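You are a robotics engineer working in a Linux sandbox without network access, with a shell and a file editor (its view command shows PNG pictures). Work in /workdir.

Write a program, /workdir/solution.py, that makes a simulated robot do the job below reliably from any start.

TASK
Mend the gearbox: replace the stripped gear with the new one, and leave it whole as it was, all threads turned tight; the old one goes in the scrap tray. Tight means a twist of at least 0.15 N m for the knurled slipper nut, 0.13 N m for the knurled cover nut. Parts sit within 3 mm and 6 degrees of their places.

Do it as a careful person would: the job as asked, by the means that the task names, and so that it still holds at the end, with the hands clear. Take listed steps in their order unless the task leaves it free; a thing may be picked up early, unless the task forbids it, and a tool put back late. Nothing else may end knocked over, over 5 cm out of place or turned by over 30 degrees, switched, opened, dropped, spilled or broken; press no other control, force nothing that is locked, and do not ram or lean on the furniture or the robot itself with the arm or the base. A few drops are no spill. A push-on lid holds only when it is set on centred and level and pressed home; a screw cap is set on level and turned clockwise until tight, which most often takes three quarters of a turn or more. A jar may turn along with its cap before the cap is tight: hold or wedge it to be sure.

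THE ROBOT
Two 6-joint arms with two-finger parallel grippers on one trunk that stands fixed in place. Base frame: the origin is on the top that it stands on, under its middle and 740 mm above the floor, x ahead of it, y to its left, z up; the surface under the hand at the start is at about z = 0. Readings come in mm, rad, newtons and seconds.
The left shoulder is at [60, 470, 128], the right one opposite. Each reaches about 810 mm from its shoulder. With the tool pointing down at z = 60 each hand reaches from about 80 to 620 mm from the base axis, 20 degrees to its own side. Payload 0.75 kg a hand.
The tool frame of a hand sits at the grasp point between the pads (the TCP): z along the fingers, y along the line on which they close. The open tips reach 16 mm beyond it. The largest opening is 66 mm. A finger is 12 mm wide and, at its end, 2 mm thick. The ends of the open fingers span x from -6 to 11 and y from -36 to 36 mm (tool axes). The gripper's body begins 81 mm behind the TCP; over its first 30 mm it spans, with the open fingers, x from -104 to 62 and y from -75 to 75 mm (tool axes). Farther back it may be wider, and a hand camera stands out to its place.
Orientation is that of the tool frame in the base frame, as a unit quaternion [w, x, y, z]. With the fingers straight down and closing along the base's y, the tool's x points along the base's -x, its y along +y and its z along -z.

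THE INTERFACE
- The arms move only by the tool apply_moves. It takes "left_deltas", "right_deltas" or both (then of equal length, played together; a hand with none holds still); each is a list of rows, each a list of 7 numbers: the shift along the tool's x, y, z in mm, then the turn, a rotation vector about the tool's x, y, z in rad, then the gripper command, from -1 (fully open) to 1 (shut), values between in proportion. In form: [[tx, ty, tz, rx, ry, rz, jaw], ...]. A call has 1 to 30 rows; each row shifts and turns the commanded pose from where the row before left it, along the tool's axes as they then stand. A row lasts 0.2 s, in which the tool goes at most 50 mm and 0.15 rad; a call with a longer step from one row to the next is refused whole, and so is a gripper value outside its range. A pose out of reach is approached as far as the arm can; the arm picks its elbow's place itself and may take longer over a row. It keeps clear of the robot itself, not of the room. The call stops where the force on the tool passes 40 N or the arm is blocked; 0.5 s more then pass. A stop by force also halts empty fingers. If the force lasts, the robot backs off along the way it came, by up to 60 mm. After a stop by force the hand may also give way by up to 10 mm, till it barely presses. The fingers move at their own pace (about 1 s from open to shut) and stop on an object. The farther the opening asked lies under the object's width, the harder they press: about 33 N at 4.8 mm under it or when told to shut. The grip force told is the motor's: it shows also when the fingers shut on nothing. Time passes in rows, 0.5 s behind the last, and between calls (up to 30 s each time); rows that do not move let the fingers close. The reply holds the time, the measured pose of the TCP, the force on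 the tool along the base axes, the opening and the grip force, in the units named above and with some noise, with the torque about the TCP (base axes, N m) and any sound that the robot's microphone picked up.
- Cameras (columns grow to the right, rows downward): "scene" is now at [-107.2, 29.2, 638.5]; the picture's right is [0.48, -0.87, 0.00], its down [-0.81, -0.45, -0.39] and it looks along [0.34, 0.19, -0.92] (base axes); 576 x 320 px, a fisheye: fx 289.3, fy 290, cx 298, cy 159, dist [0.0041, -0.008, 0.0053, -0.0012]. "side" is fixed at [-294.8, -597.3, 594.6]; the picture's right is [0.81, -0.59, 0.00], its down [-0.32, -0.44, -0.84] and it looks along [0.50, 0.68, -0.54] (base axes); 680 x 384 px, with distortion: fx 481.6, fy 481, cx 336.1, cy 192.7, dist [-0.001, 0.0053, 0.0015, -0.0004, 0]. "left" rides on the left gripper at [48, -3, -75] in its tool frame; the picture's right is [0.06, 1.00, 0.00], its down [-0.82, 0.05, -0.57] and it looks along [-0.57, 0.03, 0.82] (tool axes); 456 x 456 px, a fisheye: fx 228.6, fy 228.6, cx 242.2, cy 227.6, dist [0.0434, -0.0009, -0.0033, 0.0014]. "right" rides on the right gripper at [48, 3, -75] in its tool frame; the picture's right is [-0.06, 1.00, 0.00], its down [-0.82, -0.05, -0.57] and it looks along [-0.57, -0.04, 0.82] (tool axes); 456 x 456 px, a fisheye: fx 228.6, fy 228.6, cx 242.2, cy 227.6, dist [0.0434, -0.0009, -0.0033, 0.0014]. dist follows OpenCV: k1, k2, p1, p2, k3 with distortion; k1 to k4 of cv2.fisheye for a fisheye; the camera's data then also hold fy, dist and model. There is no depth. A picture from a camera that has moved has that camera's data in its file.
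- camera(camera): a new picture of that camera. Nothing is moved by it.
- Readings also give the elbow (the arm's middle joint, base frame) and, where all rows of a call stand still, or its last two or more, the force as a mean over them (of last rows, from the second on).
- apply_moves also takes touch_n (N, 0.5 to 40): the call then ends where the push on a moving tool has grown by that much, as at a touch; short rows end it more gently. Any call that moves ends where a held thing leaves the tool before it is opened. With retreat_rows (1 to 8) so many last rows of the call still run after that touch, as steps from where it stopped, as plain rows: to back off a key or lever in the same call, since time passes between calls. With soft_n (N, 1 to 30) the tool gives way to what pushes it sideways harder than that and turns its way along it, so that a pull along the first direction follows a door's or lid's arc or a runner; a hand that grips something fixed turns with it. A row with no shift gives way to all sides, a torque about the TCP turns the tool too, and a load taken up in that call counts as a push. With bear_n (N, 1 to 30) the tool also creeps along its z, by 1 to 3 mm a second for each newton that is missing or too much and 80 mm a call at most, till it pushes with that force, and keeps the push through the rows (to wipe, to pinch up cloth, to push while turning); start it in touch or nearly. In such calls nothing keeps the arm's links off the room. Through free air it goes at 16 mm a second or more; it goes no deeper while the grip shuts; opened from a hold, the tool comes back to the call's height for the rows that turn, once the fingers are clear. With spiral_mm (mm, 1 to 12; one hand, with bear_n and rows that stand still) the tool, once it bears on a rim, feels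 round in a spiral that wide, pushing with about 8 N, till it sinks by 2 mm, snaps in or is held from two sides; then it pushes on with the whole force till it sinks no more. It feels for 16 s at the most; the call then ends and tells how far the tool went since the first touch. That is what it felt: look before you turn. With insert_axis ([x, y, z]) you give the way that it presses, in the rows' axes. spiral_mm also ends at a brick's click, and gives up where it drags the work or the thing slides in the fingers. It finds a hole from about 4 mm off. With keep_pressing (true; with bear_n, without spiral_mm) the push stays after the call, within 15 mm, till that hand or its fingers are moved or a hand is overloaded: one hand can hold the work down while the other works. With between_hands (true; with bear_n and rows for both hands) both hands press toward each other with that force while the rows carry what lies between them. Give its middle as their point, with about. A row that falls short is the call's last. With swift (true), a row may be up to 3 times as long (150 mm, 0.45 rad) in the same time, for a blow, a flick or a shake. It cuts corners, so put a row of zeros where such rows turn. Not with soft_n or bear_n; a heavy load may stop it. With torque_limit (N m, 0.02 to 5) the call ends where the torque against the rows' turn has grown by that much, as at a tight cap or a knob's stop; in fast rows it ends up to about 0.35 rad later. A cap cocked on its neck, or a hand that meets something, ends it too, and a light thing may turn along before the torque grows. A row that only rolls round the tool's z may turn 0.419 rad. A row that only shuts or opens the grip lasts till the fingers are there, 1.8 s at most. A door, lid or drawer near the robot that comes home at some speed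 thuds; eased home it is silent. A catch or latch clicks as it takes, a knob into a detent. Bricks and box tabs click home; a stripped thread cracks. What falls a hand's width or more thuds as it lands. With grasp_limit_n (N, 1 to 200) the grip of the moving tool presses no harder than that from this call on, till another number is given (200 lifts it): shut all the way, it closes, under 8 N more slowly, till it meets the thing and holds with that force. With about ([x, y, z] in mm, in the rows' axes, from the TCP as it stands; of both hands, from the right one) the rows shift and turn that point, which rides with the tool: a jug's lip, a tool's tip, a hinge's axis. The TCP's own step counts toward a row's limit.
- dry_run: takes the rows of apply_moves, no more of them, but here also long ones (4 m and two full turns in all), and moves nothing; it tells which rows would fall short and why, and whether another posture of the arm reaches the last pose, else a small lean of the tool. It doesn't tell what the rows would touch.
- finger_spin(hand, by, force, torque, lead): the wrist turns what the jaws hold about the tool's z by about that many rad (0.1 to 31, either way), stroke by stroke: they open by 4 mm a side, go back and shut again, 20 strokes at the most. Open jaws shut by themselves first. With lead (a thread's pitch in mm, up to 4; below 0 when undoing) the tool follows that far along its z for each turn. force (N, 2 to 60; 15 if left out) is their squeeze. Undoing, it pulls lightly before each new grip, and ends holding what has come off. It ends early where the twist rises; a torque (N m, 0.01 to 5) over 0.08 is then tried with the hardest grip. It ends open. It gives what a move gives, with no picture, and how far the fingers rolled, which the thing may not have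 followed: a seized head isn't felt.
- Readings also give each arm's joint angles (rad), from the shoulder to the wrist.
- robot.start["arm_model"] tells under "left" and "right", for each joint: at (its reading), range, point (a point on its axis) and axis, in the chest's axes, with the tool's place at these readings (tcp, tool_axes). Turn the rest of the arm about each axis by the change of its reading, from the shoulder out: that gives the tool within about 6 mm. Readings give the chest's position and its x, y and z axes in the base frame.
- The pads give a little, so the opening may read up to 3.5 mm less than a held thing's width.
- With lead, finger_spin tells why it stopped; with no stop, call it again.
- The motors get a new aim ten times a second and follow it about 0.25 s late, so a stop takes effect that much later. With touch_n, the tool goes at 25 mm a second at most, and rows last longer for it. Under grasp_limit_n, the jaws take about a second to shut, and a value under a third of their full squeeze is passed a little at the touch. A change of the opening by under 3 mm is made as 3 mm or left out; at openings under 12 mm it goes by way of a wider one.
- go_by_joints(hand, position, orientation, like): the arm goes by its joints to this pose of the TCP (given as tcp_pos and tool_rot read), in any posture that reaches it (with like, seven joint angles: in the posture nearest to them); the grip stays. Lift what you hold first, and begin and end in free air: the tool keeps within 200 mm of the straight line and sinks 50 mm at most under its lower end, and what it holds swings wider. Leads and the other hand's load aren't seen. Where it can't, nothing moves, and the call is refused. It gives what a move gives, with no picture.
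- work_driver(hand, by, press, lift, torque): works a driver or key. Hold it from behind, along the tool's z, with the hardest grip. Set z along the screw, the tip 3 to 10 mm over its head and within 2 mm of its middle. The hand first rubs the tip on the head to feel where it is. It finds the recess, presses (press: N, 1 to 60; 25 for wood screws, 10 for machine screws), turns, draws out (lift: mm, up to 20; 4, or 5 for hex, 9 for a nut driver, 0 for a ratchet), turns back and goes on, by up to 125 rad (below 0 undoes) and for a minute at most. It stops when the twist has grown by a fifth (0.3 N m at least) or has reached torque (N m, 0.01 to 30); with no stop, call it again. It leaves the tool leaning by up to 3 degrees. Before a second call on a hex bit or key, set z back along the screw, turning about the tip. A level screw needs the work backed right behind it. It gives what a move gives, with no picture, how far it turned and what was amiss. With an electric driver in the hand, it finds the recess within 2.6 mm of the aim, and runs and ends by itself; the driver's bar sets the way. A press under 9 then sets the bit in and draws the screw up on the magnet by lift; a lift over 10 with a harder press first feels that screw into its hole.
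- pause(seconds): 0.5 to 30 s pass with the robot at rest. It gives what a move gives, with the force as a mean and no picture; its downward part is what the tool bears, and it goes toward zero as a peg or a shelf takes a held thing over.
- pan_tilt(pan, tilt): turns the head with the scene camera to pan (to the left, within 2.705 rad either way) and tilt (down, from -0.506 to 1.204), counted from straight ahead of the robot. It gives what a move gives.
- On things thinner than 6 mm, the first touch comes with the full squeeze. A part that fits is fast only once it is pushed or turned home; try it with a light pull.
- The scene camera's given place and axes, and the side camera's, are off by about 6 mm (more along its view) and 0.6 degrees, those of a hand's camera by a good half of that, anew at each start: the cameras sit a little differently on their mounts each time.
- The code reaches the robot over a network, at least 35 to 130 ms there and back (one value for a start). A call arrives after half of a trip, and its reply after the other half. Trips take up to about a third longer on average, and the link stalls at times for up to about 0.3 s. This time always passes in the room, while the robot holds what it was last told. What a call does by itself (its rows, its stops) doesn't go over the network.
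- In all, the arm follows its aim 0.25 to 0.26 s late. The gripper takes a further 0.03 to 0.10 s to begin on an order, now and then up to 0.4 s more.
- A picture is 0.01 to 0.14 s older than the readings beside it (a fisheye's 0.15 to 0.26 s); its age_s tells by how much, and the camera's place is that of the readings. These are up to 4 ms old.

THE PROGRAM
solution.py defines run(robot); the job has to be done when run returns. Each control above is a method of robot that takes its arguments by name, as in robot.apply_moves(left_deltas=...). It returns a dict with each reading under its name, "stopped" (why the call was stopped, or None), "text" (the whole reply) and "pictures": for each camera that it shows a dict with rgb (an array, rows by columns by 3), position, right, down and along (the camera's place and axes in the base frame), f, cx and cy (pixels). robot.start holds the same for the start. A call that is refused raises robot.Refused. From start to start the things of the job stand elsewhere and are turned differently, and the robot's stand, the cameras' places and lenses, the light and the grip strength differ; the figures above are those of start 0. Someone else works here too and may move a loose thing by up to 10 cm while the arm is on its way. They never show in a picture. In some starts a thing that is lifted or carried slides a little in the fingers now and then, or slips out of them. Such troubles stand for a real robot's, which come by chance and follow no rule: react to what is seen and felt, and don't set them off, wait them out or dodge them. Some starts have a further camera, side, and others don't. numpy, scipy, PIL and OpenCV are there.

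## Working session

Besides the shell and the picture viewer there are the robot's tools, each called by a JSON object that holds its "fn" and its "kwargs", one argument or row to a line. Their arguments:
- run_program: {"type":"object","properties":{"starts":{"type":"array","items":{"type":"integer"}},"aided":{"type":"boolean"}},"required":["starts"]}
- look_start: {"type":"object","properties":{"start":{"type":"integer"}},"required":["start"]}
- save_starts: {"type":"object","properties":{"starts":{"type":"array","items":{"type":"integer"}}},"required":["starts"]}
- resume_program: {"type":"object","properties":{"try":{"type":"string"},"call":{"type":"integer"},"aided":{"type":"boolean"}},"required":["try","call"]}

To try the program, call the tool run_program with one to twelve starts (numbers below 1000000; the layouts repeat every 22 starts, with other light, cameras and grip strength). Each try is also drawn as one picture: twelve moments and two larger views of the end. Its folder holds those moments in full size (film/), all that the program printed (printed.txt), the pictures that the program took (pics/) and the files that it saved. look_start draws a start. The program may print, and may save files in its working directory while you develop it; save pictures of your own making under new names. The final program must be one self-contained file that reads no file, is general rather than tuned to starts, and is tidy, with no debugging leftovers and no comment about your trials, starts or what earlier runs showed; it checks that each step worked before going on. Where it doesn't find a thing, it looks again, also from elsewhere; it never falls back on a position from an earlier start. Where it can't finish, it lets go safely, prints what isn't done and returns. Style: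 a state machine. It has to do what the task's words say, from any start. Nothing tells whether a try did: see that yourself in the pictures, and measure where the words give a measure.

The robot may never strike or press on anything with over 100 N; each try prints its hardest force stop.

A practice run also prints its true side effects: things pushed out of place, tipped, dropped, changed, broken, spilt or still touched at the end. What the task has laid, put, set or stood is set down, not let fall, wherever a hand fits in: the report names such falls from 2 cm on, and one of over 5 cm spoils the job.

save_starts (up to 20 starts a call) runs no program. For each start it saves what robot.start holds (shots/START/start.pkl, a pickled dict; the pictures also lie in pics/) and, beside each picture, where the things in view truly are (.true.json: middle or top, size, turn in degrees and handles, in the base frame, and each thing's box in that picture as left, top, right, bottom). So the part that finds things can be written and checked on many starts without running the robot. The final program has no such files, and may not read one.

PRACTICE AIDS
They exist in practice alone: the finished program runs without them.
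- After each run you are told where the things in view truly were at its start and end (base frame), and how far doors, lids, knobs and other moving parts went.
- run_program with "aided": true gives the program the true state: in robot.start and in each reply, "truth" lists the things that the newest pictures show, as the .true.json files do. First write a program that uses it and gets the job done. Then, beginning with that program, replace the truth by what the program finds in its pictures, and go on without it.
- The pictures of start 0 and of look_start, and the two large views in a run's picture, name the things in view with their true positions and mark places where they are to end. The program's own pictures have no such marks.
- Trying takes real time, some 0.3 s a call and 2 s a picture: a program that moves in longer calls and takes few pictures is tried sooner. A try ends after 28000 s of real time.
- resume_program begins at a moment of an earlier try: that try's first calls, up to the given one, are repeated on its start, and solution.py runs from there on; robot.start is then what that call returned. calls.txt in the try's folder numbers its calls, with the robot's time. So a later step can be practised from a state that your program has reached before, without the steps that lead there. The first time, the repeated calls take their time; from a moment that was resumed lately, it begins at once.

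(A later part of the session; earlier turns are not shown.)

```bash
cd /workdir/dev; cat src/30_vision.py src/40_models.py
```

```text
# ---------------------------------------------------------------- pictures

FINGER = np.array([[12.4, 18.6, -38], [4.85, 2, 0], [4.85, 0, 0], [-4.85, 0, 0], [-21.6, 4.6, -46]])


def finger_outline(gap, side):
    return (FINGER + (0, gap / 2, 0)) * (1, side, 1)


def off_tint(rgb, tint):
    """How far colours are from a tint, which strong light makes paler."""
    seen, own = rgb / np.sum(rgb, -1, keepdims=True) - 1 / 3, np.divide(tint, sum(tint)) - 1 / 3
    share = np.clip(seen @ own / (own @ own), 0.6, 1.4)
    return np.linalg.norm(seen - np.multiply.outer(share, own), axis=-1)


class Shot:
    """A picture, with the camera's pose and colour channels in which the things stand out."""

    def __init__(self, picture):
        self.rgb = picture['rgb']
        self.focal = np.array([picture['f'], picture.get('fy', picture['f'])])
        self.centre = np.array([picture['cx'], picture['cy']])
        self.dist = picture['dist']
        axes = np.array([picture['right'], picture['down'], picture['along']], float).T
        self.camera = Pose(picture['position'], nearest_rotation(axes))
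        self.size = np.array(self.rgb.shape[1::-1])
        self.masked = np.zeros(self.rgb.shape[:2], np.uint8)
        self.channels = {}

    def channel(self, name):
        if name.startswith('not '):
            return -self.channel(name[4:])
        if name not in self.channels:
            r, g, b = np.moveaxis(self.rgb.astype(np.float32), 2, 0)
            grey = (r + g + b) / 3
            self.channels[name] = {
                'R': lambda: np.log(r + 30), 'G': lambda: np.log(g + 30), 'B': lambda: np.log(b + 30),
                'light': lambda: np.log(grey + 12),
                'dark': lambda: -np.log(grey + 12),
                'black': lambda: -grey / 100,
                'blue': lambda: (b - r) / (grey + 25),
                'yellow': lambda: (r - b) / (grey + 25) * 1.3,
                'red': lambda: (r - g) / (grey + 25),
                'green': lambda: (g - (r + b) / 2) / (grey + 25) * 1.5}[name]()
        return self.channels[name]

    def slopes(self, name):
        if (name, 'slopes') not in self.channels:
            clear = self.masked == 0
            clear[[0, -1]] = clear[:, [0, -1]] = False
            self.channels[name, 'slopes'] = [gaussian_filter(self.channel(name), 1.6, order=order) * clear
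                                             for order in ((0, 1), (1, 0))]
        return self.channels[name, 'slopes']

    def colour(self, pixels):
        """The median colour at those of the pixels that are in view."""
        index = np.round(pixels[self.shows(pixels)]).astype(int)
        return np.median(self.rgb[index[:, 1], index[:, 0]], 0) + 1.0 if len(index) else np.ones(3)

    def lens(self, points):
        """Pixels of points given in the camera's axes."""
        radius = np.hypot(points[..., 0], points[..., 1]) + 1e-9
        angle = np.arctan2(radius, points[..., 2])
        bent = angle * np.polyval([*self.dist[::-1], 1], angle ** 2)
        return points[..., :2] * (bent / radius)[..., None] * self.focal + self.centre

    def project(self, points):
        return self.lens(self.camera.inv()(points))

    def mask_hand(self, mount, gap):
        """Mask what the fingers and the lens's rim hide."""
        width, height = self.size
        rows, columns = np.mgrid[:height, :width]
        masked = (np.hypot(columns - self.centre[0], rows - self.centre[1]) > 255) | (rows > 385)
        masked = masked.astype(np.uint8)
        for side, border in ((-1, 0), (1, width)):
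            corners = finger_outline(gap, side)
            corners[4] += (corners[4] - corners[3]) * 0.15
            dense = np.vstack([np.linspace(a, b, 6) for a, b in zip(corners, corners[1:])])
            line = self.lens(mount.inv()(dense))
            polygon = np.vstack([[border, line[0, 1] - 10], line, [line[-1, 0], height], [border, height]])
            cv2.fillPoly(masked, [np.round(polygon).astype(np.int32)], 1)
        self.masked = cv2.dilate(masked, cv2.getStructuringElement(cv2.MORPH_ELLIPSE, (7, 7)))

    def shows(self, pixels):
        inside = np.all((pixels > 5) & (pixels < self.size - 6), axis=-1)
        index = np.clip(np.round(pixels).astype(int), 0, self.size - 1)
        return inside & (self.masked[index[..., 1], index[..., 0]] == 0)

    def find_edges(self, channel, pixels, normals, reach):
        """The steepest fall of the channel along each normal: its pixel and a weight."""
        reach = np.reshape(reach, (-1, 1))
        steps = np.arange(-np.ceil(reach.max()) - 2, np.ceil(reach.max()) + 2.01, 0.5)
        across = normals[:, ::-1] * (-1, 1)
        grid = (pixels[:, None, None] + normals[:, None, None] * steps[:, None, None]
                + across[:, None, None] * np.array([-1.2, 0, 1.2])[:, None])
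        falls = []
        for name in ('R', 'G', 'B') if channel == 'any' else (channel,):
            values = map_coordinates(self.channel(name), [grid[..., 1], grid[..., 0]], order=1, mode='nearest')
            falls.append(-2 * gaussian_filter1d(values.mean(2), 1.6, axis=1, order=1, mode='nearest'))
        fall = np.sqrt(np.mean(np.square(falls), 0)) if channel == 'any' else falls[0]
        peak = (fall >= np.roll(fall, 1, 1)) & (fall >= np.roll(fall, -1, 1)) & (np.abs(steps) <= reach)
        score = np.minimum(fall, 0.25) * peak * np.exp(-0.6 * (steps / reach) ** 2)
        best, row = np.clip(score.argmax(1), 1, len(steps) - 2), np.arange(len(pixels))
        before, top, after = fall[row, best - 1], fall[row, best], fall[row, best + 1]
        finer = np.clip(0.5 * (before - after) / np.minimum(before - 2 * top + after, -1e-9), -1, 1)
        found = pixels + normals * (steps[best] + finer / 2)[:, None]
        return found, np.clip((top - 0.012) / 0.04, 0, 1) * peak[row, best]


class Prism:
    """An upright convex piece of a thing. Its rim is looked for as a fall of one channel outward.

    rim: 'outline' (far top and near foot), 'top', 'far', 'near' or None. A hole hides nothing.
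    rough: how far teeth or coils stray from the rim.
    """

    def __init__(self, outline, foot, top, channel=None, rim=None, solid=True, rough=0.0):
        self.points, self.normals = outline
        self.foot, self.top, self.channel, self.rim, self.solid, self.rough = foot, top, channel, rim, solid, rough
        self.faces = np.vstack([np.c_[self.normals, np.zeros(len(self.normals))], UP, -UP])
        self.depths = np.r_[(self.points * self.normals).sum(1), top, -foot]

    def edge(self, eye):
        """Rim points that are seen from the eye, their outward normals and their tangents."""
        near = ((eye[:2] - self.points) * self.normals).sum(1) > 0
        z = np.where(near & (self.rim != 'top'), self.foot, self.top)
        keep = {'far': ~near, 'near': near}.get(self.rim, np.ones(len(z), bool))
        return np.c_[self.points, z][keep], self.faces[:-2][keep], np.cross(UP, self.faces[:-2][keep])

    def distance(self, points):
        return (points @ self.faces.T - self.depths).max(-1)

    def hides(self, eye, points, margin):
        room = self.depths + margin - self.faces @ eye
        rate = (points - eye) @ self.faces.T
        with np.errstate(all='ignore'):
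            at = room / rate
        enter = np.maximum(np.where(rate < 0, at, 0).max(1), 0)
        leave = np.where(rate > 0, at, 1).min(1)
        return enter < np.minimum(leave, 1 - (2 * margin + 0.5) / np.linalg.norm(points - eye, axis=1))


class Easel(Prism):
    """The leaflet: a sheet that leans back from the front edge of its base, which shows from behind."""

    def __init__(self, from_behind=False, width=420.0, depth=193.0, height=265.0, lean=30 * DEG):
        super().__init__(rectangle(width, depth), 0, height, 'any' if from_behind else 'light', 'outline')
        side, back, slope = np.eye(3)[0], np.eye(3)[1], np.array([0, np.sin(lean), np.cos(lean)])
        front, up = -back * depth / 2, slope * height / slope[2]
        across, along = np.linspace(-0.47, 0.47, 20)[:, None] * width * side, np.linspace(0.05, 0.95, 12)[:, None]
        runs = [(front + across, -slope, side), (front + up + across, slope, side)]
        runs += [(front + along * up + out * width / 2, out, slope) for out in (side, -side)]
        if from_behind:
            runs += [(across - front, back, side)]
            runs += [(front + along * depth * back + out * width / 2, out, back) for out in (side, -side)]
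        self.border = [np.vstack([np.broadcast_to(run[i], run[0].shape) for run in runs]) for i in range(3)]
        face = np.cross(side, slope)
        self.faces, self.depths = np.vstack([self.faces, face]), np.r_[self.depths, face @ front]

    def edge(self, eye):
        return self.border


def circle(radius, x=0.0, y=0.0, count=36):
    around = (np.arange(count) + 0.5) * 2 * np.pi / count
    normals = np.c_[np.cos(around), np.sin(around)]
    return normals * radius + (x, y), normals


def rectangle(length, width, corner=0.0, x=0.0):
    points, normals = [], []
    for side in (1, -1):
        for along in np.linspace(-0.47, 0.47, 16):
            points.append((x + along * (length - 2 * corner), side * width / 2))
            normals.append((0.0, side))
        for along in np.linspace(-0.45, 0.45, 10):
            points.append((x + side * length / 2, along * (width - 2 * corner)))
            normals.append((side, 0.0))
    return np.array(points), np.array(normals)


def egg(x0, r0, x1, r1):
    """The hull of two circles on the x axis."""
    split = np.arccos((r0 - r1) / (x1 - x0))
    large, small = np.linspace(split, 2 * np.pi - split, 26), np.linspace(-split, split, 10)
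    around = np.r_[large, small, [split] * 9, [-split] * 9]
    share = np.r_[[0] * 26, [1] * 10, np.linspace(0.1, 0.9, 9), np.linspace(0.1, 0.9, 9)]
    normals = np.c_[np.cos(around), np.sin(around)]
    return normals * (r0 + (r1 - r0) * share)[:, None] + np.c_[x0 + (x1 - x0) * share, 0 * share], normals


def hidden(shot, points, things):
    """Which of the points lie behind one of the things, each a model and its pose."""
    behind = np.zeros(len(points), bool)
    for model, place in things:
        back = place.inv()
        for prism in model:
            if prism.solid:
                behind |= prism.hides(back(shot.camera.p), back(points), 1.2)
    return behind


class Edges:
    """Rim points of a model as a shot should show them, and where it does show them."""

    def __init__(self, shot, model, pose, others=()):
        self.shot = shot
        to_camera = shot.camera.inv() * pose
        eye = to_camera.inv().p
        found, channels, rough = [np.zeros((3, 0, 3))], [], []
        for prism in model:
            if prism.rim is None:
                continue
            edge = np.array(prism.edge(eye))
            seen = shot.shows(shot.lens(to_camera(edge[0])))
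            for other in model:
                if other is not prism and other.solid and seen.any():
                    seen &= ~other.hides(eye, edge[0], 0.6)
            found.append(edge[:, seen & ~hidden(shot, pose(edge[0]), others)])
            channels += [prism.channel] * found[-1].shape[1]
            rough += [prism.rough] * found[-1].shape[1]
        (self.points, outward, tangents), self.channels = np.concatenate(found, 1), np.array(channels)
        self.pixels = shot.lens(to_camera(self.points))
        along = shot.lens(to_camera(self.points + 0.2 * tangents)) - self.pixels
        out = shot.lens(to_camera(self.points + 0.2 * outward)) - self.pixels
        self.normals = along[:, ::-1] * (1, -1) / np.linalg.norm(along, axis=1)[:, None]
        scale = (self.normals * out).sum(1) / 0.2
        self.normals *= np.sign(scale)[:, None]
        self.slack = np.abs(scale) * rough
        self.found, self.weights = self.pixels.copy(), np.zeros(len(self.points))

    def match(self, reach):
        for channel in set(self.channels):
            own = self.channels == channel
            self.found[own], self.weights[own] = self.shot.find_edges(
                channel, self.pixels[own], self.normals[own], reach + self.slack[own])
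        return self

    def misses(self, to_camera):
        return ((self.shot.lens(to_camera(self.points)) - self.found) * self.normals).sum(1)

    def scores(self, pixels):
        """How well the picture's edges back each of many sets of pixels for the points."""
        index = np.clip(np.round(pixels).astype(int), 0, self.shot.size - 1)
        total = np.zeros(len(pixels))
        for channel in set(self.channels):
            own = self.channels == channel
            x, y = index[:, own, 0], index[:, own, 1]
            dx, dy = self.shot.slopes('light' if channel == 'any' else channel)
            fall = -dx[y, x] * self.normals[own, 0] - dy[y, x] * self.normals[own, 1]
            total += np.clip(np.abs(fall) if channel == 'any' else fall, 0, 0.06).sum(1)
        return total


class Fit:
    """The pose of a model that best matches a shot, near a guess.

    spread: how far each of the six freedoms may be off the guess (mm, rad; in the base axes).
    """

    def __init__(self, shot, model, guess, spread, others=(), reaches=(6, 4, 2.5, 2)):
        spread, state, back = np.asarray(spread, float), np.zeros(6), shot.camera.inv()
        self.pose, self.good, self.count = guess, 0, 0
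        for reach in reaches:
            edges = self.edges = Edges(shot, model, self.pose, others).match(reach)
            if len(edges.points) < 6:
                return
            for _ in range(4):
                def misses(x):
                    return edges.misses(back * guess.nudged(x * spread))
                miss = misses(state)
                slope = np.stack([(misses(state + unit) - miss) / 1e-3 for unit in np.eye(6) * 1e-3], 1)
                scatter = 0.25 * reach + edges.slack / 2
                weight = edges.weights / (scatter ** 2 + miss ** 2) / 4
                information = slope.T @ (slope * weight[:, None]) + np.eye(6)
                state = state - np.linalg.solve(information, slope.T @ (weight * miss) + state)
            self.pose = guess.nudged(state * spread)
        self.backed = (np.abs(edges.misses(back * self.pose)) < 0.9 + edges.slack) & (edges.weights > 0.3)
        self.good, self.count = int(self.backed.sum()), len(edges.points)

    @property
    def share(self):
        return self.good / max(self.count, 1)

    def has_tint(self, channel, tint):
        """Whether the picture has that colour just inside the rims that were found in the channel."""
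        edges = self.edges
        inside = edges.found - edges.normals * (3 + edges.slack[:, None])
        return off_tint(edges.shot.colour(inside[self.backed & (edges.channels == channel)]), tint) < 0.09


def search(shot, model, guesses, shift, step, others=(), count=1):
    """The best few poses on a level grid about each of the guesses."""
    shifts = np.arange(-(shift // step), shift // step + 1) * step
    shifts = np.array([(x, y, 0) for x in shifts for y in shifts])
    scores = np.zeros((len(guesses), len(shifts)))
    for guess, row in zip(guesses, scores):
        edges = Edges(shot, model, guess, others)
        row += edges.scores(shot.project(guess(edges.points) + shifts[:, None]))
    places, best = np.array([guess.p for guess in guesses])[:, None] + shifts, []
    for _ in range(count):
        i, j = np.unravel_index(scores.argmax(), scores.shape)
        best.append(guesses[i].shifted(shifts[j]))
        scores[np.linalg.norm(places - places[i, j], axis=-1) < 4 * step] = -1
    return best


def locate(shot, model, guesses, shift, spread, others=()):
    """The fit from the first of the guesses, unless a search within the shift of them all finds a better one."""
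    fit = Fit(shot, model, guesses[0], spread, others)
    if fit.share > 0.8:
        return fit
    found = Fit(shot, model, search(shot, model, guesses, shift, max(1, shift / 8), others)[0], spread, others)
    return found if found.good > fit.good + 2 else fit


def angles(span, step):
    """Angles of up to span degrees either way, the smallest first."""
    return np.array(sorted(np.arange(-(span // step), span // step + 1) * step * DEG, key=abs))


def turns(pose, span, step):
    return [pose.turned(angle, pose.p) for angle in angles(span, step)]


def fit_fingers(shots, mount):
    """The camera's pose from the fingertips, by the fingers' outlines in shots with their gaps."""
    spread = np.array([4, 4, 5] + [0.35 * DEG] * 3)

    def samples(gap):
        points, tangents = [], []
        for side in (1, -1):
            corners = finger_outline(gap, side)
            for i, shares in ((0, np.linspace(0.2, 0.9, 10)), (2, np.linspace(0.25, 0.8, 5)),
                              (3, np.linspace(0.06, 1, 14))):
                run = corners[i + 1] - corners[i]
                points.append(corners[i] + run * shares[:, None])
                tangents.append(np.tile(run * side, (len(shares), 1)))
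        return np.vstack(points), np.vstack(tangents)

    def outline(shot, gap, camera):
        points, tangents = samples(gap)
        pixels = shot.lens(camera.inv()(points))
        along = shot.lens(camera.inv()(points + 0.01 * tangents)) - pixels
        return points, pixels, along[:, ::-1] * (-1, 1) / np.linalg.norm(along, axis=1)[:, None]

    grid = np.mgrid[-8:8.1:1, -8:8.1:1, -14:14.1:2].reshape(3, -1).T @ mount.R.T
    total = 0
    for shot, gap in shots[:3]:
        points, _, normals = outline(shot, gap, mount)
        pixels = shot.lens(mount.inv()(points - grid[:, None]))
        dark = shot.channel('black')
        inner, outer = (map_coordinates(dark, (pixels + s * normals)[..., ::-1].transpose(2, 0, 1), order=1)
                        for s in (-2, 2))
        total = total + np.clip(inner - outer, 0, 0.5).sum(1)
    state = np.r_[grid[total.argmax()], 0, 0, 0] / spread
    for reach in (4, 2, 2):
        matches = []
        for shot, gap in shots:
            points, pixels, normals = outline(shot, gap, mount.nudged(state * spread))
            matches.append((shot, points, normals, *shot.find_edges('black', pixels, normals, reach)))

        def misses(x):
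            back = mount.nudged(x * spread).inv()
            return np.concatenate([((shot.lens(back(points)) - found) * normals).sum(1) * weights
                                   for shot, points, normals, found, weights in matches] + [0.3 * x])
        state = least_squares(misses, state, loss='cauchy', f_scale=0.25 * reach).x
    return mount.nudged(state * spread)


# ---------------------------------------------------------------- the things

STUD_X = 56.0       # the cover's stud, from the shaft along the gearbox
BOARD_TOP, TRAY_FLOOR = 6.0, 4.0

CASE = [
    Prism(rectangle(175.4, 101, x=-2.8), 3, 10, 'dark', 'outline', solid=False, rough=0.3),
    Prism(egg(0, 35.2, 55.2, 17.5), 59.5, 66, 'blue', 'outline'),
    Prism(circle(6.8, -51.5, count=16), 56, 77.7, 'light', 'top'),
    Prism(circle(4.2, -51.5, count=12), 56, 77.7, 'dark', 'top', solid=False),
    Prism(circle(33, -45), 8, 56),
    Prism(egg(-3, 24, 42, 22), 8, 60)]
SHAFT = Prism(circle(4, count=12), 66, 131)
FITTINGS = [SHAFT, Prism(circle(4, STUD_X, count=12), 66, 109), Prism(circle(9, 35, count=12), 66, 84)]
COVER = [Prism(egg(0, 32.9, STUD_X, 15.5), 0, 33, 'any', 'top'), Prism(circle(16.2), 33, 69),
         Prism(circle(14.5, count=24), 69, 72.2, 'any', 'top', rough=0.3)]
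BOARD = [Prism(rectangle(181, 121), 2, 6, 'yellow', 'outline', solid=False)]
TRAY = [Prism(rectangle(148.6, 109.4, 14), 23, 24.5, 'red', 'far'),
        Prism(rectangle(147, 106.8, 14), 3.8, 5, 'red', 'near', solid=False)]


def placed(model, x, z):
    """The model's pieces moved along x and up."""
    return [Prism((p.points + (x, 0), p.normals), p.foot + z, p.top + z, p.channel, p.rim, p.solid, p.rough)
            for p in model]


def bore(radius, top, channel='any', x=0.0):
    return Prism(circle(radius, x, count=18), 0, top, channel, 'top', solid=False)


THINGS = {
    'gearbox': (CASE + placed([Prism(egg(0, 33.4, STUD_X, 15.6), 0, 33, 'light', 'top'),
                               Prism(circle(14.6), 33, 72, 'light', 'top')], 0, 66)
                + placed([Prism(circle(9.5, count=24), 0, 13, 'blue', 'outline')], STUD_X, 99)),
    'board': BOARD, 'tray': TRAY}
LEAFLET = [Easel()]

Thread = namedtuple('Thread', 'pitch turns tight')      # turns: from tight till it lies loose on the tip

# A gate is where a part that is lowered may land on something instead of slipping over it: the height of its
# foot there, how far it must sink to be through, and the offsets (x, y, twist) at which to try.
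Gate = namedtuple('Gate', 'z sink offsets loose')
SHIFTS = [(0, 0, 0)] * 2 + [(r * np.cos(a), r * np.sin(a), 0) for r, count in ((1.4, 6), (2.5, 8))
                            for a in np.arange(count) * 2 * np.pi / count]
SHAFT_TIP = Gate(131, 4, SHIFTS, True)
PINION = Gate(84, 4, [(0, 0, a * DEG) for a in (0, 2.2, -2.2, 1.1, -1.1, 3.3)], False)
UNDER_KNOB = Gate(101, 4, SHIFTS, True)
STUD_HOLE = Gate(82, 4, [(x / 2, 0, y / STUD_X) for x, y, _ in SHIFTS], True)


class Part:
    """A part that comes off the gearbox: what it is, and what we know of where it is.

    Heights count from its foot. The fingers are `width` apart on it and cover `pinch`, from and to a height.
    `face` is the height of the rims that locate it best, `seat` that of its foot in the gearbox, and `ledge`
    that of a flange under the open fingers.
    """

    def __init__(self, name, model, width, pinch, face, seat, tint, x=0.0, gates=(SHAFT_TIP,), thread=None,
                 ledge=0.0):
        self.name, self.model, self.width, self.pinch, self.face = name, model, width, pinch, face
        self.seat, self.tint, self.x, self.gates, self.thread, self.ledge = seat, tint, x, gates, thread, ledge
        self.radius = np.linalg.norm(model[0].points, axis=1).max()
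        self.round = self.radius < 30
        self.where = 'mounted'      # or 'held', 'loose' or 'lost'
        self.rise = 0.0             # over its seat, while mounted
        self.pose = None            # while loose; while lost, where it was last
        self.grip = self.held = None    # how the hand has it, and its pose from the fingertips
        self.onward = None          # the grip that takes it on, if it has to be laid down on its way
        self.tight = thread is not None
        self.askew = False          # it sits wrongly, so it has to be laid down and taken afresh

    @property
    def opening(self):
        return min(WIDEST, self.width + (10 if self.thread else 14))

    @property
    def free_rise(self):
        return self.thread.pitch * self.thread.turns if self.thread else 0.0

    @property
    def clear(self):
        """The height of its foot at which it passes over the gearbox."""
        return 148.0 if self.x else 142.0

    def grasp(self, at, yaw, lean):
        """The fingertips' pose on the part standing at a pose. A nut is taken on the wrist's own axis."""
        low, high = self.pinch
        middle = at.p + UP * ((low + high) / 2 + 5 * abs(np.sin(lean)))
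        return Pose(middle, grip_axes(yaw, lean)) * Pose((TIP.p[0] if self.thread else 1.0, 0, (high - low) / 2))

    def carried(self, to, yaw):
        """The fingertips' pose that brings the held part to a pose; a round one keeps to the hand's yaw."""
        if not self.round:
            yaw = to.yaw - (Pose(R=grip_axes(0, self.grip.lean)) * self.held).yaw
        axes = grip_axes(yaw, self.grip.lean)
        return Pose(to.p - axes @ self.held.p, axes)

    def shows_in(self, fit, share):
        """Whether the fit has found enough of the part's rims, and its colour inside them."""
        return fit.share > share and fit.good >= 10 and fit.has_tint(self.model[0].channel, self.tint)

    def levelled(self, pose):
        return Pose.upright(*(pose(UP * self.face) - UP * self.face), pose.yaw)


def make_parts():
    """The parts in the order in which they come off, and last the new gear."""
    def gear(name, radius, rough, tint):
        model = [Prism(circle(radius, count=40), 0, 7.5, 'any', 'top', rough=rough),
                 Prism(circle(15.7, count=24), 7.5, 11.8, 'any', 'far'), bore(3.95, 11.8, 'dark')]
        return Part(name, model, 55, (2, 8), 11, 74, tint, gates=(SHAFT_TIP, PINION))

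    return [
        Part('cover nut', [Prism(circle(9.4, count=28), 3.2, 12.6, 'blue', 'outline', rough=0.15), bore(3, 13)],
             19, (4, 13), 13, 99, (38, 86, 177), STUD_X, [Gate(108.5, 1.3, SHIFTS, True)], Thread(1.0, 6.5, 0.13)),
        Part('cover', COVER + [bore(2.95, 33, 'dark', STUD_X)],
             32.3, (52, 70), 33, 66, (160, 155, 152), 0, (UNDER_KNOB, STUD_HOLE)),
        Part('slipper nut', [Prism(circle(11, count=28), 3.2, 10.7, 'red', 'outline', rough=0.15), bore(4, 11)],
             21.8, (3, 11), 11, 121, (238, 34, 27), 0, [Gate(131, 1.3, SHIFTS, True)], Thread(1.25, 6.3, 0.15)),
        Part('collar', [Prism(circle(10.2, count=28), 2.6, 6.2, 'yellow', 'outline'), bore(4.15, 7)],
             19, (-0.5, 7), 7, 114, (205, 148, 44)),
        Part('spring', [Prism(circle(6.75, count=32), 3.5, 12, 'green', 'outline', rough=0.4)],
             13.8, (2.5, 12), 11.5, 101, (45, 130, 50)),
        Part('pressure plate', [Prism(circle(19), 0, 3.1, 'any', 'top'),
                                Prism(circle(9.2, count=24), 3.1, 11.2, 'any', 'far'), bore(4.05, 11)],
             18.6, (3.1, 11), 7, 90, (180, 175, 175), ledge=3.1),
        Part('friction disc', [Prism(circle(20.5), 0.6, 3.8, 'red', 'outline'), bore(4.15, 4)],
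             39.5, (-1.5, 4), 4, 86, (205, 88, 54)),
        gear('stripped gear', 26.6, 1.6, (200, 160, 100)), gear('new gear', 27.7, 1.0, (240, 235, 225))]
```

```bash
cd /workdir/dev; cat src/60_plan.py
```

```text
# ---------------------------------------------------------------- planning

# The yaw of a grip counts from the gearbox's. From there the hand can turn a nut clockwise by the span.
Grip = namedtuple('Grip', 'arm yaw lean span', defaults=[0.0])
LEANS = np.array([0, 3, -3, 6, -6, 9, -9, 12, -12, 15, -15, 19, -19, 24, -24, 29, -29, 35, -35]) * DEG
YAWS = np.array(sorted(range(-165, 181, 15), key=abs)) * DEG
MOST_ROLL = 2.75
TRAVEL_HEIGHT = 155.0
LINK_RADIUS = 16.0
MAST = [Prism(circle(55, 16, count=12), 0, 60), Prism(circle(32, 0, count=12), 0, 330)]
ARM_FOOT = [Prism(circle(116, count=16), 0, 45)]
NEAREST_SPOT = 215.0    # from a shoulder; any nearer, the arm is too stiff to feel the table
SLABS = {'gearbox': [Prism(rectangle(175, 101, x=-3), 0, 10)], 'board': [Prism(rectangle(181, 121), 0, 14)],
         'tray': [Prism(rectangle(150, 110), 0, 28)]}
HAND_BODY = np.vstack([np.mgrid[-107:60:10j, -75:75:9j, -97:-127:2j].reshape(3, -1).T,
                       np.mgrid[25:65:3j, -22:22:3j, -76:-76:1j].reshape(3, -1).T])


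def hand_points(gap):
    """Points on the outside of the hand, from the fingertips."""
    fingers = [(x, side * (gap / 2 + 2 + 0.44 * up), -up) for up in (0, 6, 12, 20, 28, 36, 50, 65, 80)
               for x in (4.85 + 0.2 * up, 0, -4.85 - 0.36 * up) for side in (1, -1)]
    return np.vstack([fingers, HAND_BODY])


def outline_points(part):
    return np.vstack([np.c_[prism.points, np.full(len(prism.points), z)]
                      for prism in part.model[:2] for z in (prism.foot, prism.top)])


def distances(points, things):
    """How far each point is from the nearest of the things, each a model and its pose."""
    return np.min([prism.distance(place.inv()(points)) for model, place in things for prism in model], 0)


def clearance(points, things):
    return distances(points, things).min()


class Bench:
    """Where the things stand, and which grips, ways and free spots that leaves."""

    def __init__(self, arms, parts):
        self.arms, self.parts, self.places = arms, parts, {}
        self.shunned = []       # spots where something was in the way

    def mount(self, part, z=None):
        """The part's pose on its shaft or stud, with its foot at a height or where it now is."""
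        return self.places['gearbox'] * Pose((part.x, 0, part.seat + part.rise if z is None else z))

    def in_tray(self, pose):
        return np.all(np.abs(self.places['tray'].inv()(pose.p)) < (50, 30, 12))

    def taken(self, point):
        """Whether one of the loose parts lies at the point."""
        return any(part.where == 'loose' and length(part.pose.p - point) < 12 for part in self.parts)

    def mounted(self, but=None):
        return [(part.model, self.mount(part)) for part in self.parts if part.where == 'mounted' and part is not but]

    def gearbox_model(self):
        """The gearbox with the large parts that are now on it."""
        cover = self.parts[1]
        return THINGS['gearbox'] if cover.where == 'mounted' else CASE + FITTINGS

    def tall(self):
        return [(LEAFLET, self.places['leaflet']), (MAST, Pose())]

    def things(self, but=None, on=None):
        """All that stands on the table, but one part and the thing that it lies on."""
        things = [(model, self.places[name]) for name, model in SLABS.items() if name != on]
        things += [(part.model, part.pose) for part in self.parts if part.where == 'loose' and part is not but]
        things += [([Prism(circle(25, count=8), 0, 20)], spot) for spot in self.shunned]
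        things += [(ARM_FOOT, Pose.upright(*arm.shoulder[:2])) for arm in self.arms]
        return things + [(CASE[1:] + FITTINGS, self.places['gearbox'])] + self.mounted(but) + self.tall()

    def support(self, point):
        """The name and the height of what a part lies on at a point."""
        for name, z in (('tray', TRAY_FLOOR), ('board', BOARD_TOP), ('gearbox', 12.0)):
            if clearance(np.array([[*point[:2], 1]]), [(SLABS[name], self.places[name])]) < 0:
                return name, z
        return 'table', 0.0

    def links_clear(self, arm, path, room):
        """Whether the arm's links keep off the leaflet along a path of joint readings."""
        return clearance(np.vstack([arm.links(q) for q in path]), self.tall()[:1]) > room

    def suits(self, arm, pose, gap, things, room, spare=6.0):
        """Whether the hand gets to the pose with room to spare."""
        if arm.spare(pose) < spare or abs(arm.roll(pose)) > MOST_ROLL:
            return False
        points = pose(hand_points(gap))
        if clearance(points, things) < room or clearance(points, self.tall()) < 15:
            return False
        q = arm.solve(pose)
        return q is not None and self.links_clear(arm, [q], LINK_RADIUS + 10)

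    def route(self, arm, target, height, part=None):
        """Joint readings that lead to the target: up to the height at least, across and down."""
        points = hand_points(arm.gap)
        if part is not None:
            points = np.vstack([points, part.held(outline_points(part))])
        away = self.places['leaflet'].R[:, 1] * -60
        for z, detour in product((height, 200, 250, 295), (False, True)):
            z = max(z, height)
            ends = [arm.at_height(max(z, arm.pose.p[2] - 60)), arm.at_height(max(z, target.p[2]), target)]
            if detour:
                between = (ends[0].p + ends[1].p) / 2 + away
                ends.insert(1, Pose(between, grip_axes(arm.bearing(between) + arm.roll(target))))
            poses = arm.line(ends + [target], 30)
            if min(clearance(pose(points), self.tall()) for pose in poses) > 8:
                with suppress(Trouble):
                    path = arm.track(poses)
                    if self.links_clear(arm, path, LINK_RADIUS + 2):
                        return path
        raise Trouble(f'the {arm.side} hand has no free way to {np.round(target.p)}')

    def beside(self, part):
        """What the fingers have to keep off when they are on the part in the gearbox."""
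        if part.x:
            return [([self.parts[1].model[1]], self.mount(self.parts[1], self.parts[1].seat))]
        return [(FITTINGS[1:], self.places['gearbox'])]

    def viewpoint(self, arm, point, z, yaw=0.0, lean=0.0):
        """A pose of the hand at a height, as nearly over the point as is safe."""
        axes, shifts = grip_axes(arm.bearing(point) + yaw, lean), np.mgrid[-240:241:12, -240:241:12].reshape(2, -1).T
        for shift in sorted(shifts, key=length):
            pose = Pose([*(point[:2] + shift), z], axes)
            if self.suits(arm, pose, WIDEST, self.things(), 30, 20):
                return pose
        raise Trouble(f'the {arm.side} hand cannot look at {np.round(point)}')

    def stroke(self, part, arm, lean):
        """The grip at the counterclockwise end of the longest span through which the hand can turn a nut."""
        best, run = Grip(arm, 0, lean), 0
        for yaw in arm.bearing(self.mount(part).p) + np.arange(0.05 - MOST_ROLL, MOST_ROLL, 0.1):
            pose = part.grasp(self.mount(part, part.seat), yaw, lean)
            fits = (arm.spare(pose.shifted(UP * (part.clear - part.seat))) > 0
                    and self.suits(arm, pose, part.opening, self.beside(part), 1.5))
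            run = run + 1 if fits else 0
            if 0.1 * (run - 1) > best.span:
                best = Grip(arm, yaw - self.places['gearbox'].yaw, lean, 0.1 * (run - 1))
        return best

    def strokes(self, part, working):
        """Grips that turn the nut, the best first: a long span and little lean."""
        def cost(grip):
            return 0.13 * abs(grip.lean) / DEG + 0.4 * (grip.arm is not working) + max(0, 3.5 - grip.span)
        found = []
        for lean in LEANS:
            found += [grip for grip in (self.stroke(part, arm, lean) for arm in self.arms) if grip.span > 0.65]
            found.sort(key=cost)
            while found and cost(found[0]) <= 0.13 * abs(lean) / DEG:
                yield found.pop(0)
        yield from found

    def mount_grips(self, part, working):
        """Grips that lift the part off the gearbox or set it on, the best first."""
        box, options = self.places['gearbox'], []
        for arm, lean, yaw in product(self.arms, LEANS, YAWS):
            poses = [part.grasp(self.mount(part, z), box.yaw + yaw, lean) for z in (part.seat, part.clear)]
            spare = min(arm.spare(pose) for pose in poses)
            if spare > 6 and (part.round or abs(np.cos(yaw)) < 0.72):
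                cost = abs(lean) / DEG + 2.5 * (arm is not working) + 0.2 * max(0, 16 - spare)
                cost += 1.5 * (1 - np.cos(yaw)) if part.round else 10 * np.cos(yaw) ** 2
                cost += 3 * max(0, abs(arm.roll(poses[0])) - 2)
                options.append((cost, Grip(arm, yaw, lean), poses))
        for _, grip, poses in sorted(options, key=lambda option: option[0]):
            if all(self.suits(grip.arm, pose, part.opening, self.beside(part), 3) for pose in poses):
                yield grip

    def table_yaw(self, part, at, grip, room=6.0, spare=6.0):
        """The hand's yaw at which the grip takes the part where it stands, or None."""
        arm, things = grip.arm, self.things(part, self.support(at.p)[0])
        for yaw in arm.bearing(at.p) + YAWS[:-1] if part.round else [at.yaw + grip.yaw]:
            pose = part.grasp(at, yaw, grip.lean)
            if (arm.spare(pose.shifted(UP * (part.clear - at.p[2]))) > spare
                    and self.suits(arm, pose, part.opening, things, room, spare)):
                return yaw
        return None

    def grips(self, part, at, working):
        """Grips on the part where it stands at a pose, or in the gearbox without one; the best first."""
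        if at is None:
            return (self.strokes if part.thread else self.mount_grips)(part, working)
        arms = sorted(self.arms, key=lambda arm: arm is not working)
        options = (Grip(arm, yaw, lean) for lean, arm, yaw in product(LEANS, arms, YAWS[:1] if part.round else YAWS))
        return (grip for grip in options if self.table_yaw(part, at, grip) is not None)

    def free_spot(self, part, grips):
        """The nearest pose on the table where the part is clear of all else and in reach of the grips, or None."""
        box, things, outline = self.places['gearbox'], self.things(part), outline_points(part)
        spots = np.mgrid[110:521:14, -364:365:14, 0:1].reshape(3, -1).T
        leaflet = self.places['leaflet'].inv()(spots)
        spots = spots[(leaflet[:, 1] < -100) | (np.abs(leaflet[:, 0]) > 230) & (leaflet[:, 1] < 40)]
        spots = spots[distances(spots + UP, things) > 20 + min(part.radius, 33)]
        spots = [spot for spot in spots if all(length((spot - arm.shoulder)[:2]) > NEAREST_SPOT for arm in self.arms)]
        for spot in sorted(spots, key=lambda spot: length(spot - box.p) + 0.3 * length(spot - grips[0].arm.shoulder)):
            for yaw in [0] if part.round else box.yaw + np.array([0, 1, -1, 2, -2, 3, -3, 4]) * 45 * DEG:
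                at = Pose.upright(*spot, yaw)
                if (clearance(at(outline), things) > 20
                        and all(self.table_yaw(part, at, grip, 10, 15) is not None for grip in grips)):
                    return at
        return None

    def in_the_tray(self):
        return self.places['tray'].shifted(UP * TRAY_FLOOR)

    def plan(self, part, goal, working):
        """The grip that takes the part toward its goal and, if it has to stop on the table, the one that goes on."""
        source = part.pose if part.where == 'loose' else None
        target = self.in_the_tray() if goal == 'tray' else None
        if goal == 'table':
            pairs = ((grip, grip) for grip in self.grips(part, source, working))
        else:
            first, second = (source, target) if source is None else (target, source)
            for grip in self.grips(part, first, working):
                if self.table_yaw(part, second, grip) is not None:
                    return grip, None
            pairs = product(*(islice(self.grips(part, at, working), 8) for at in (source, target)))
        for pair in pairs:
            if self.free_spot(part, pair):
                return pair
        raise Trouble('no hand can take it there')
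```

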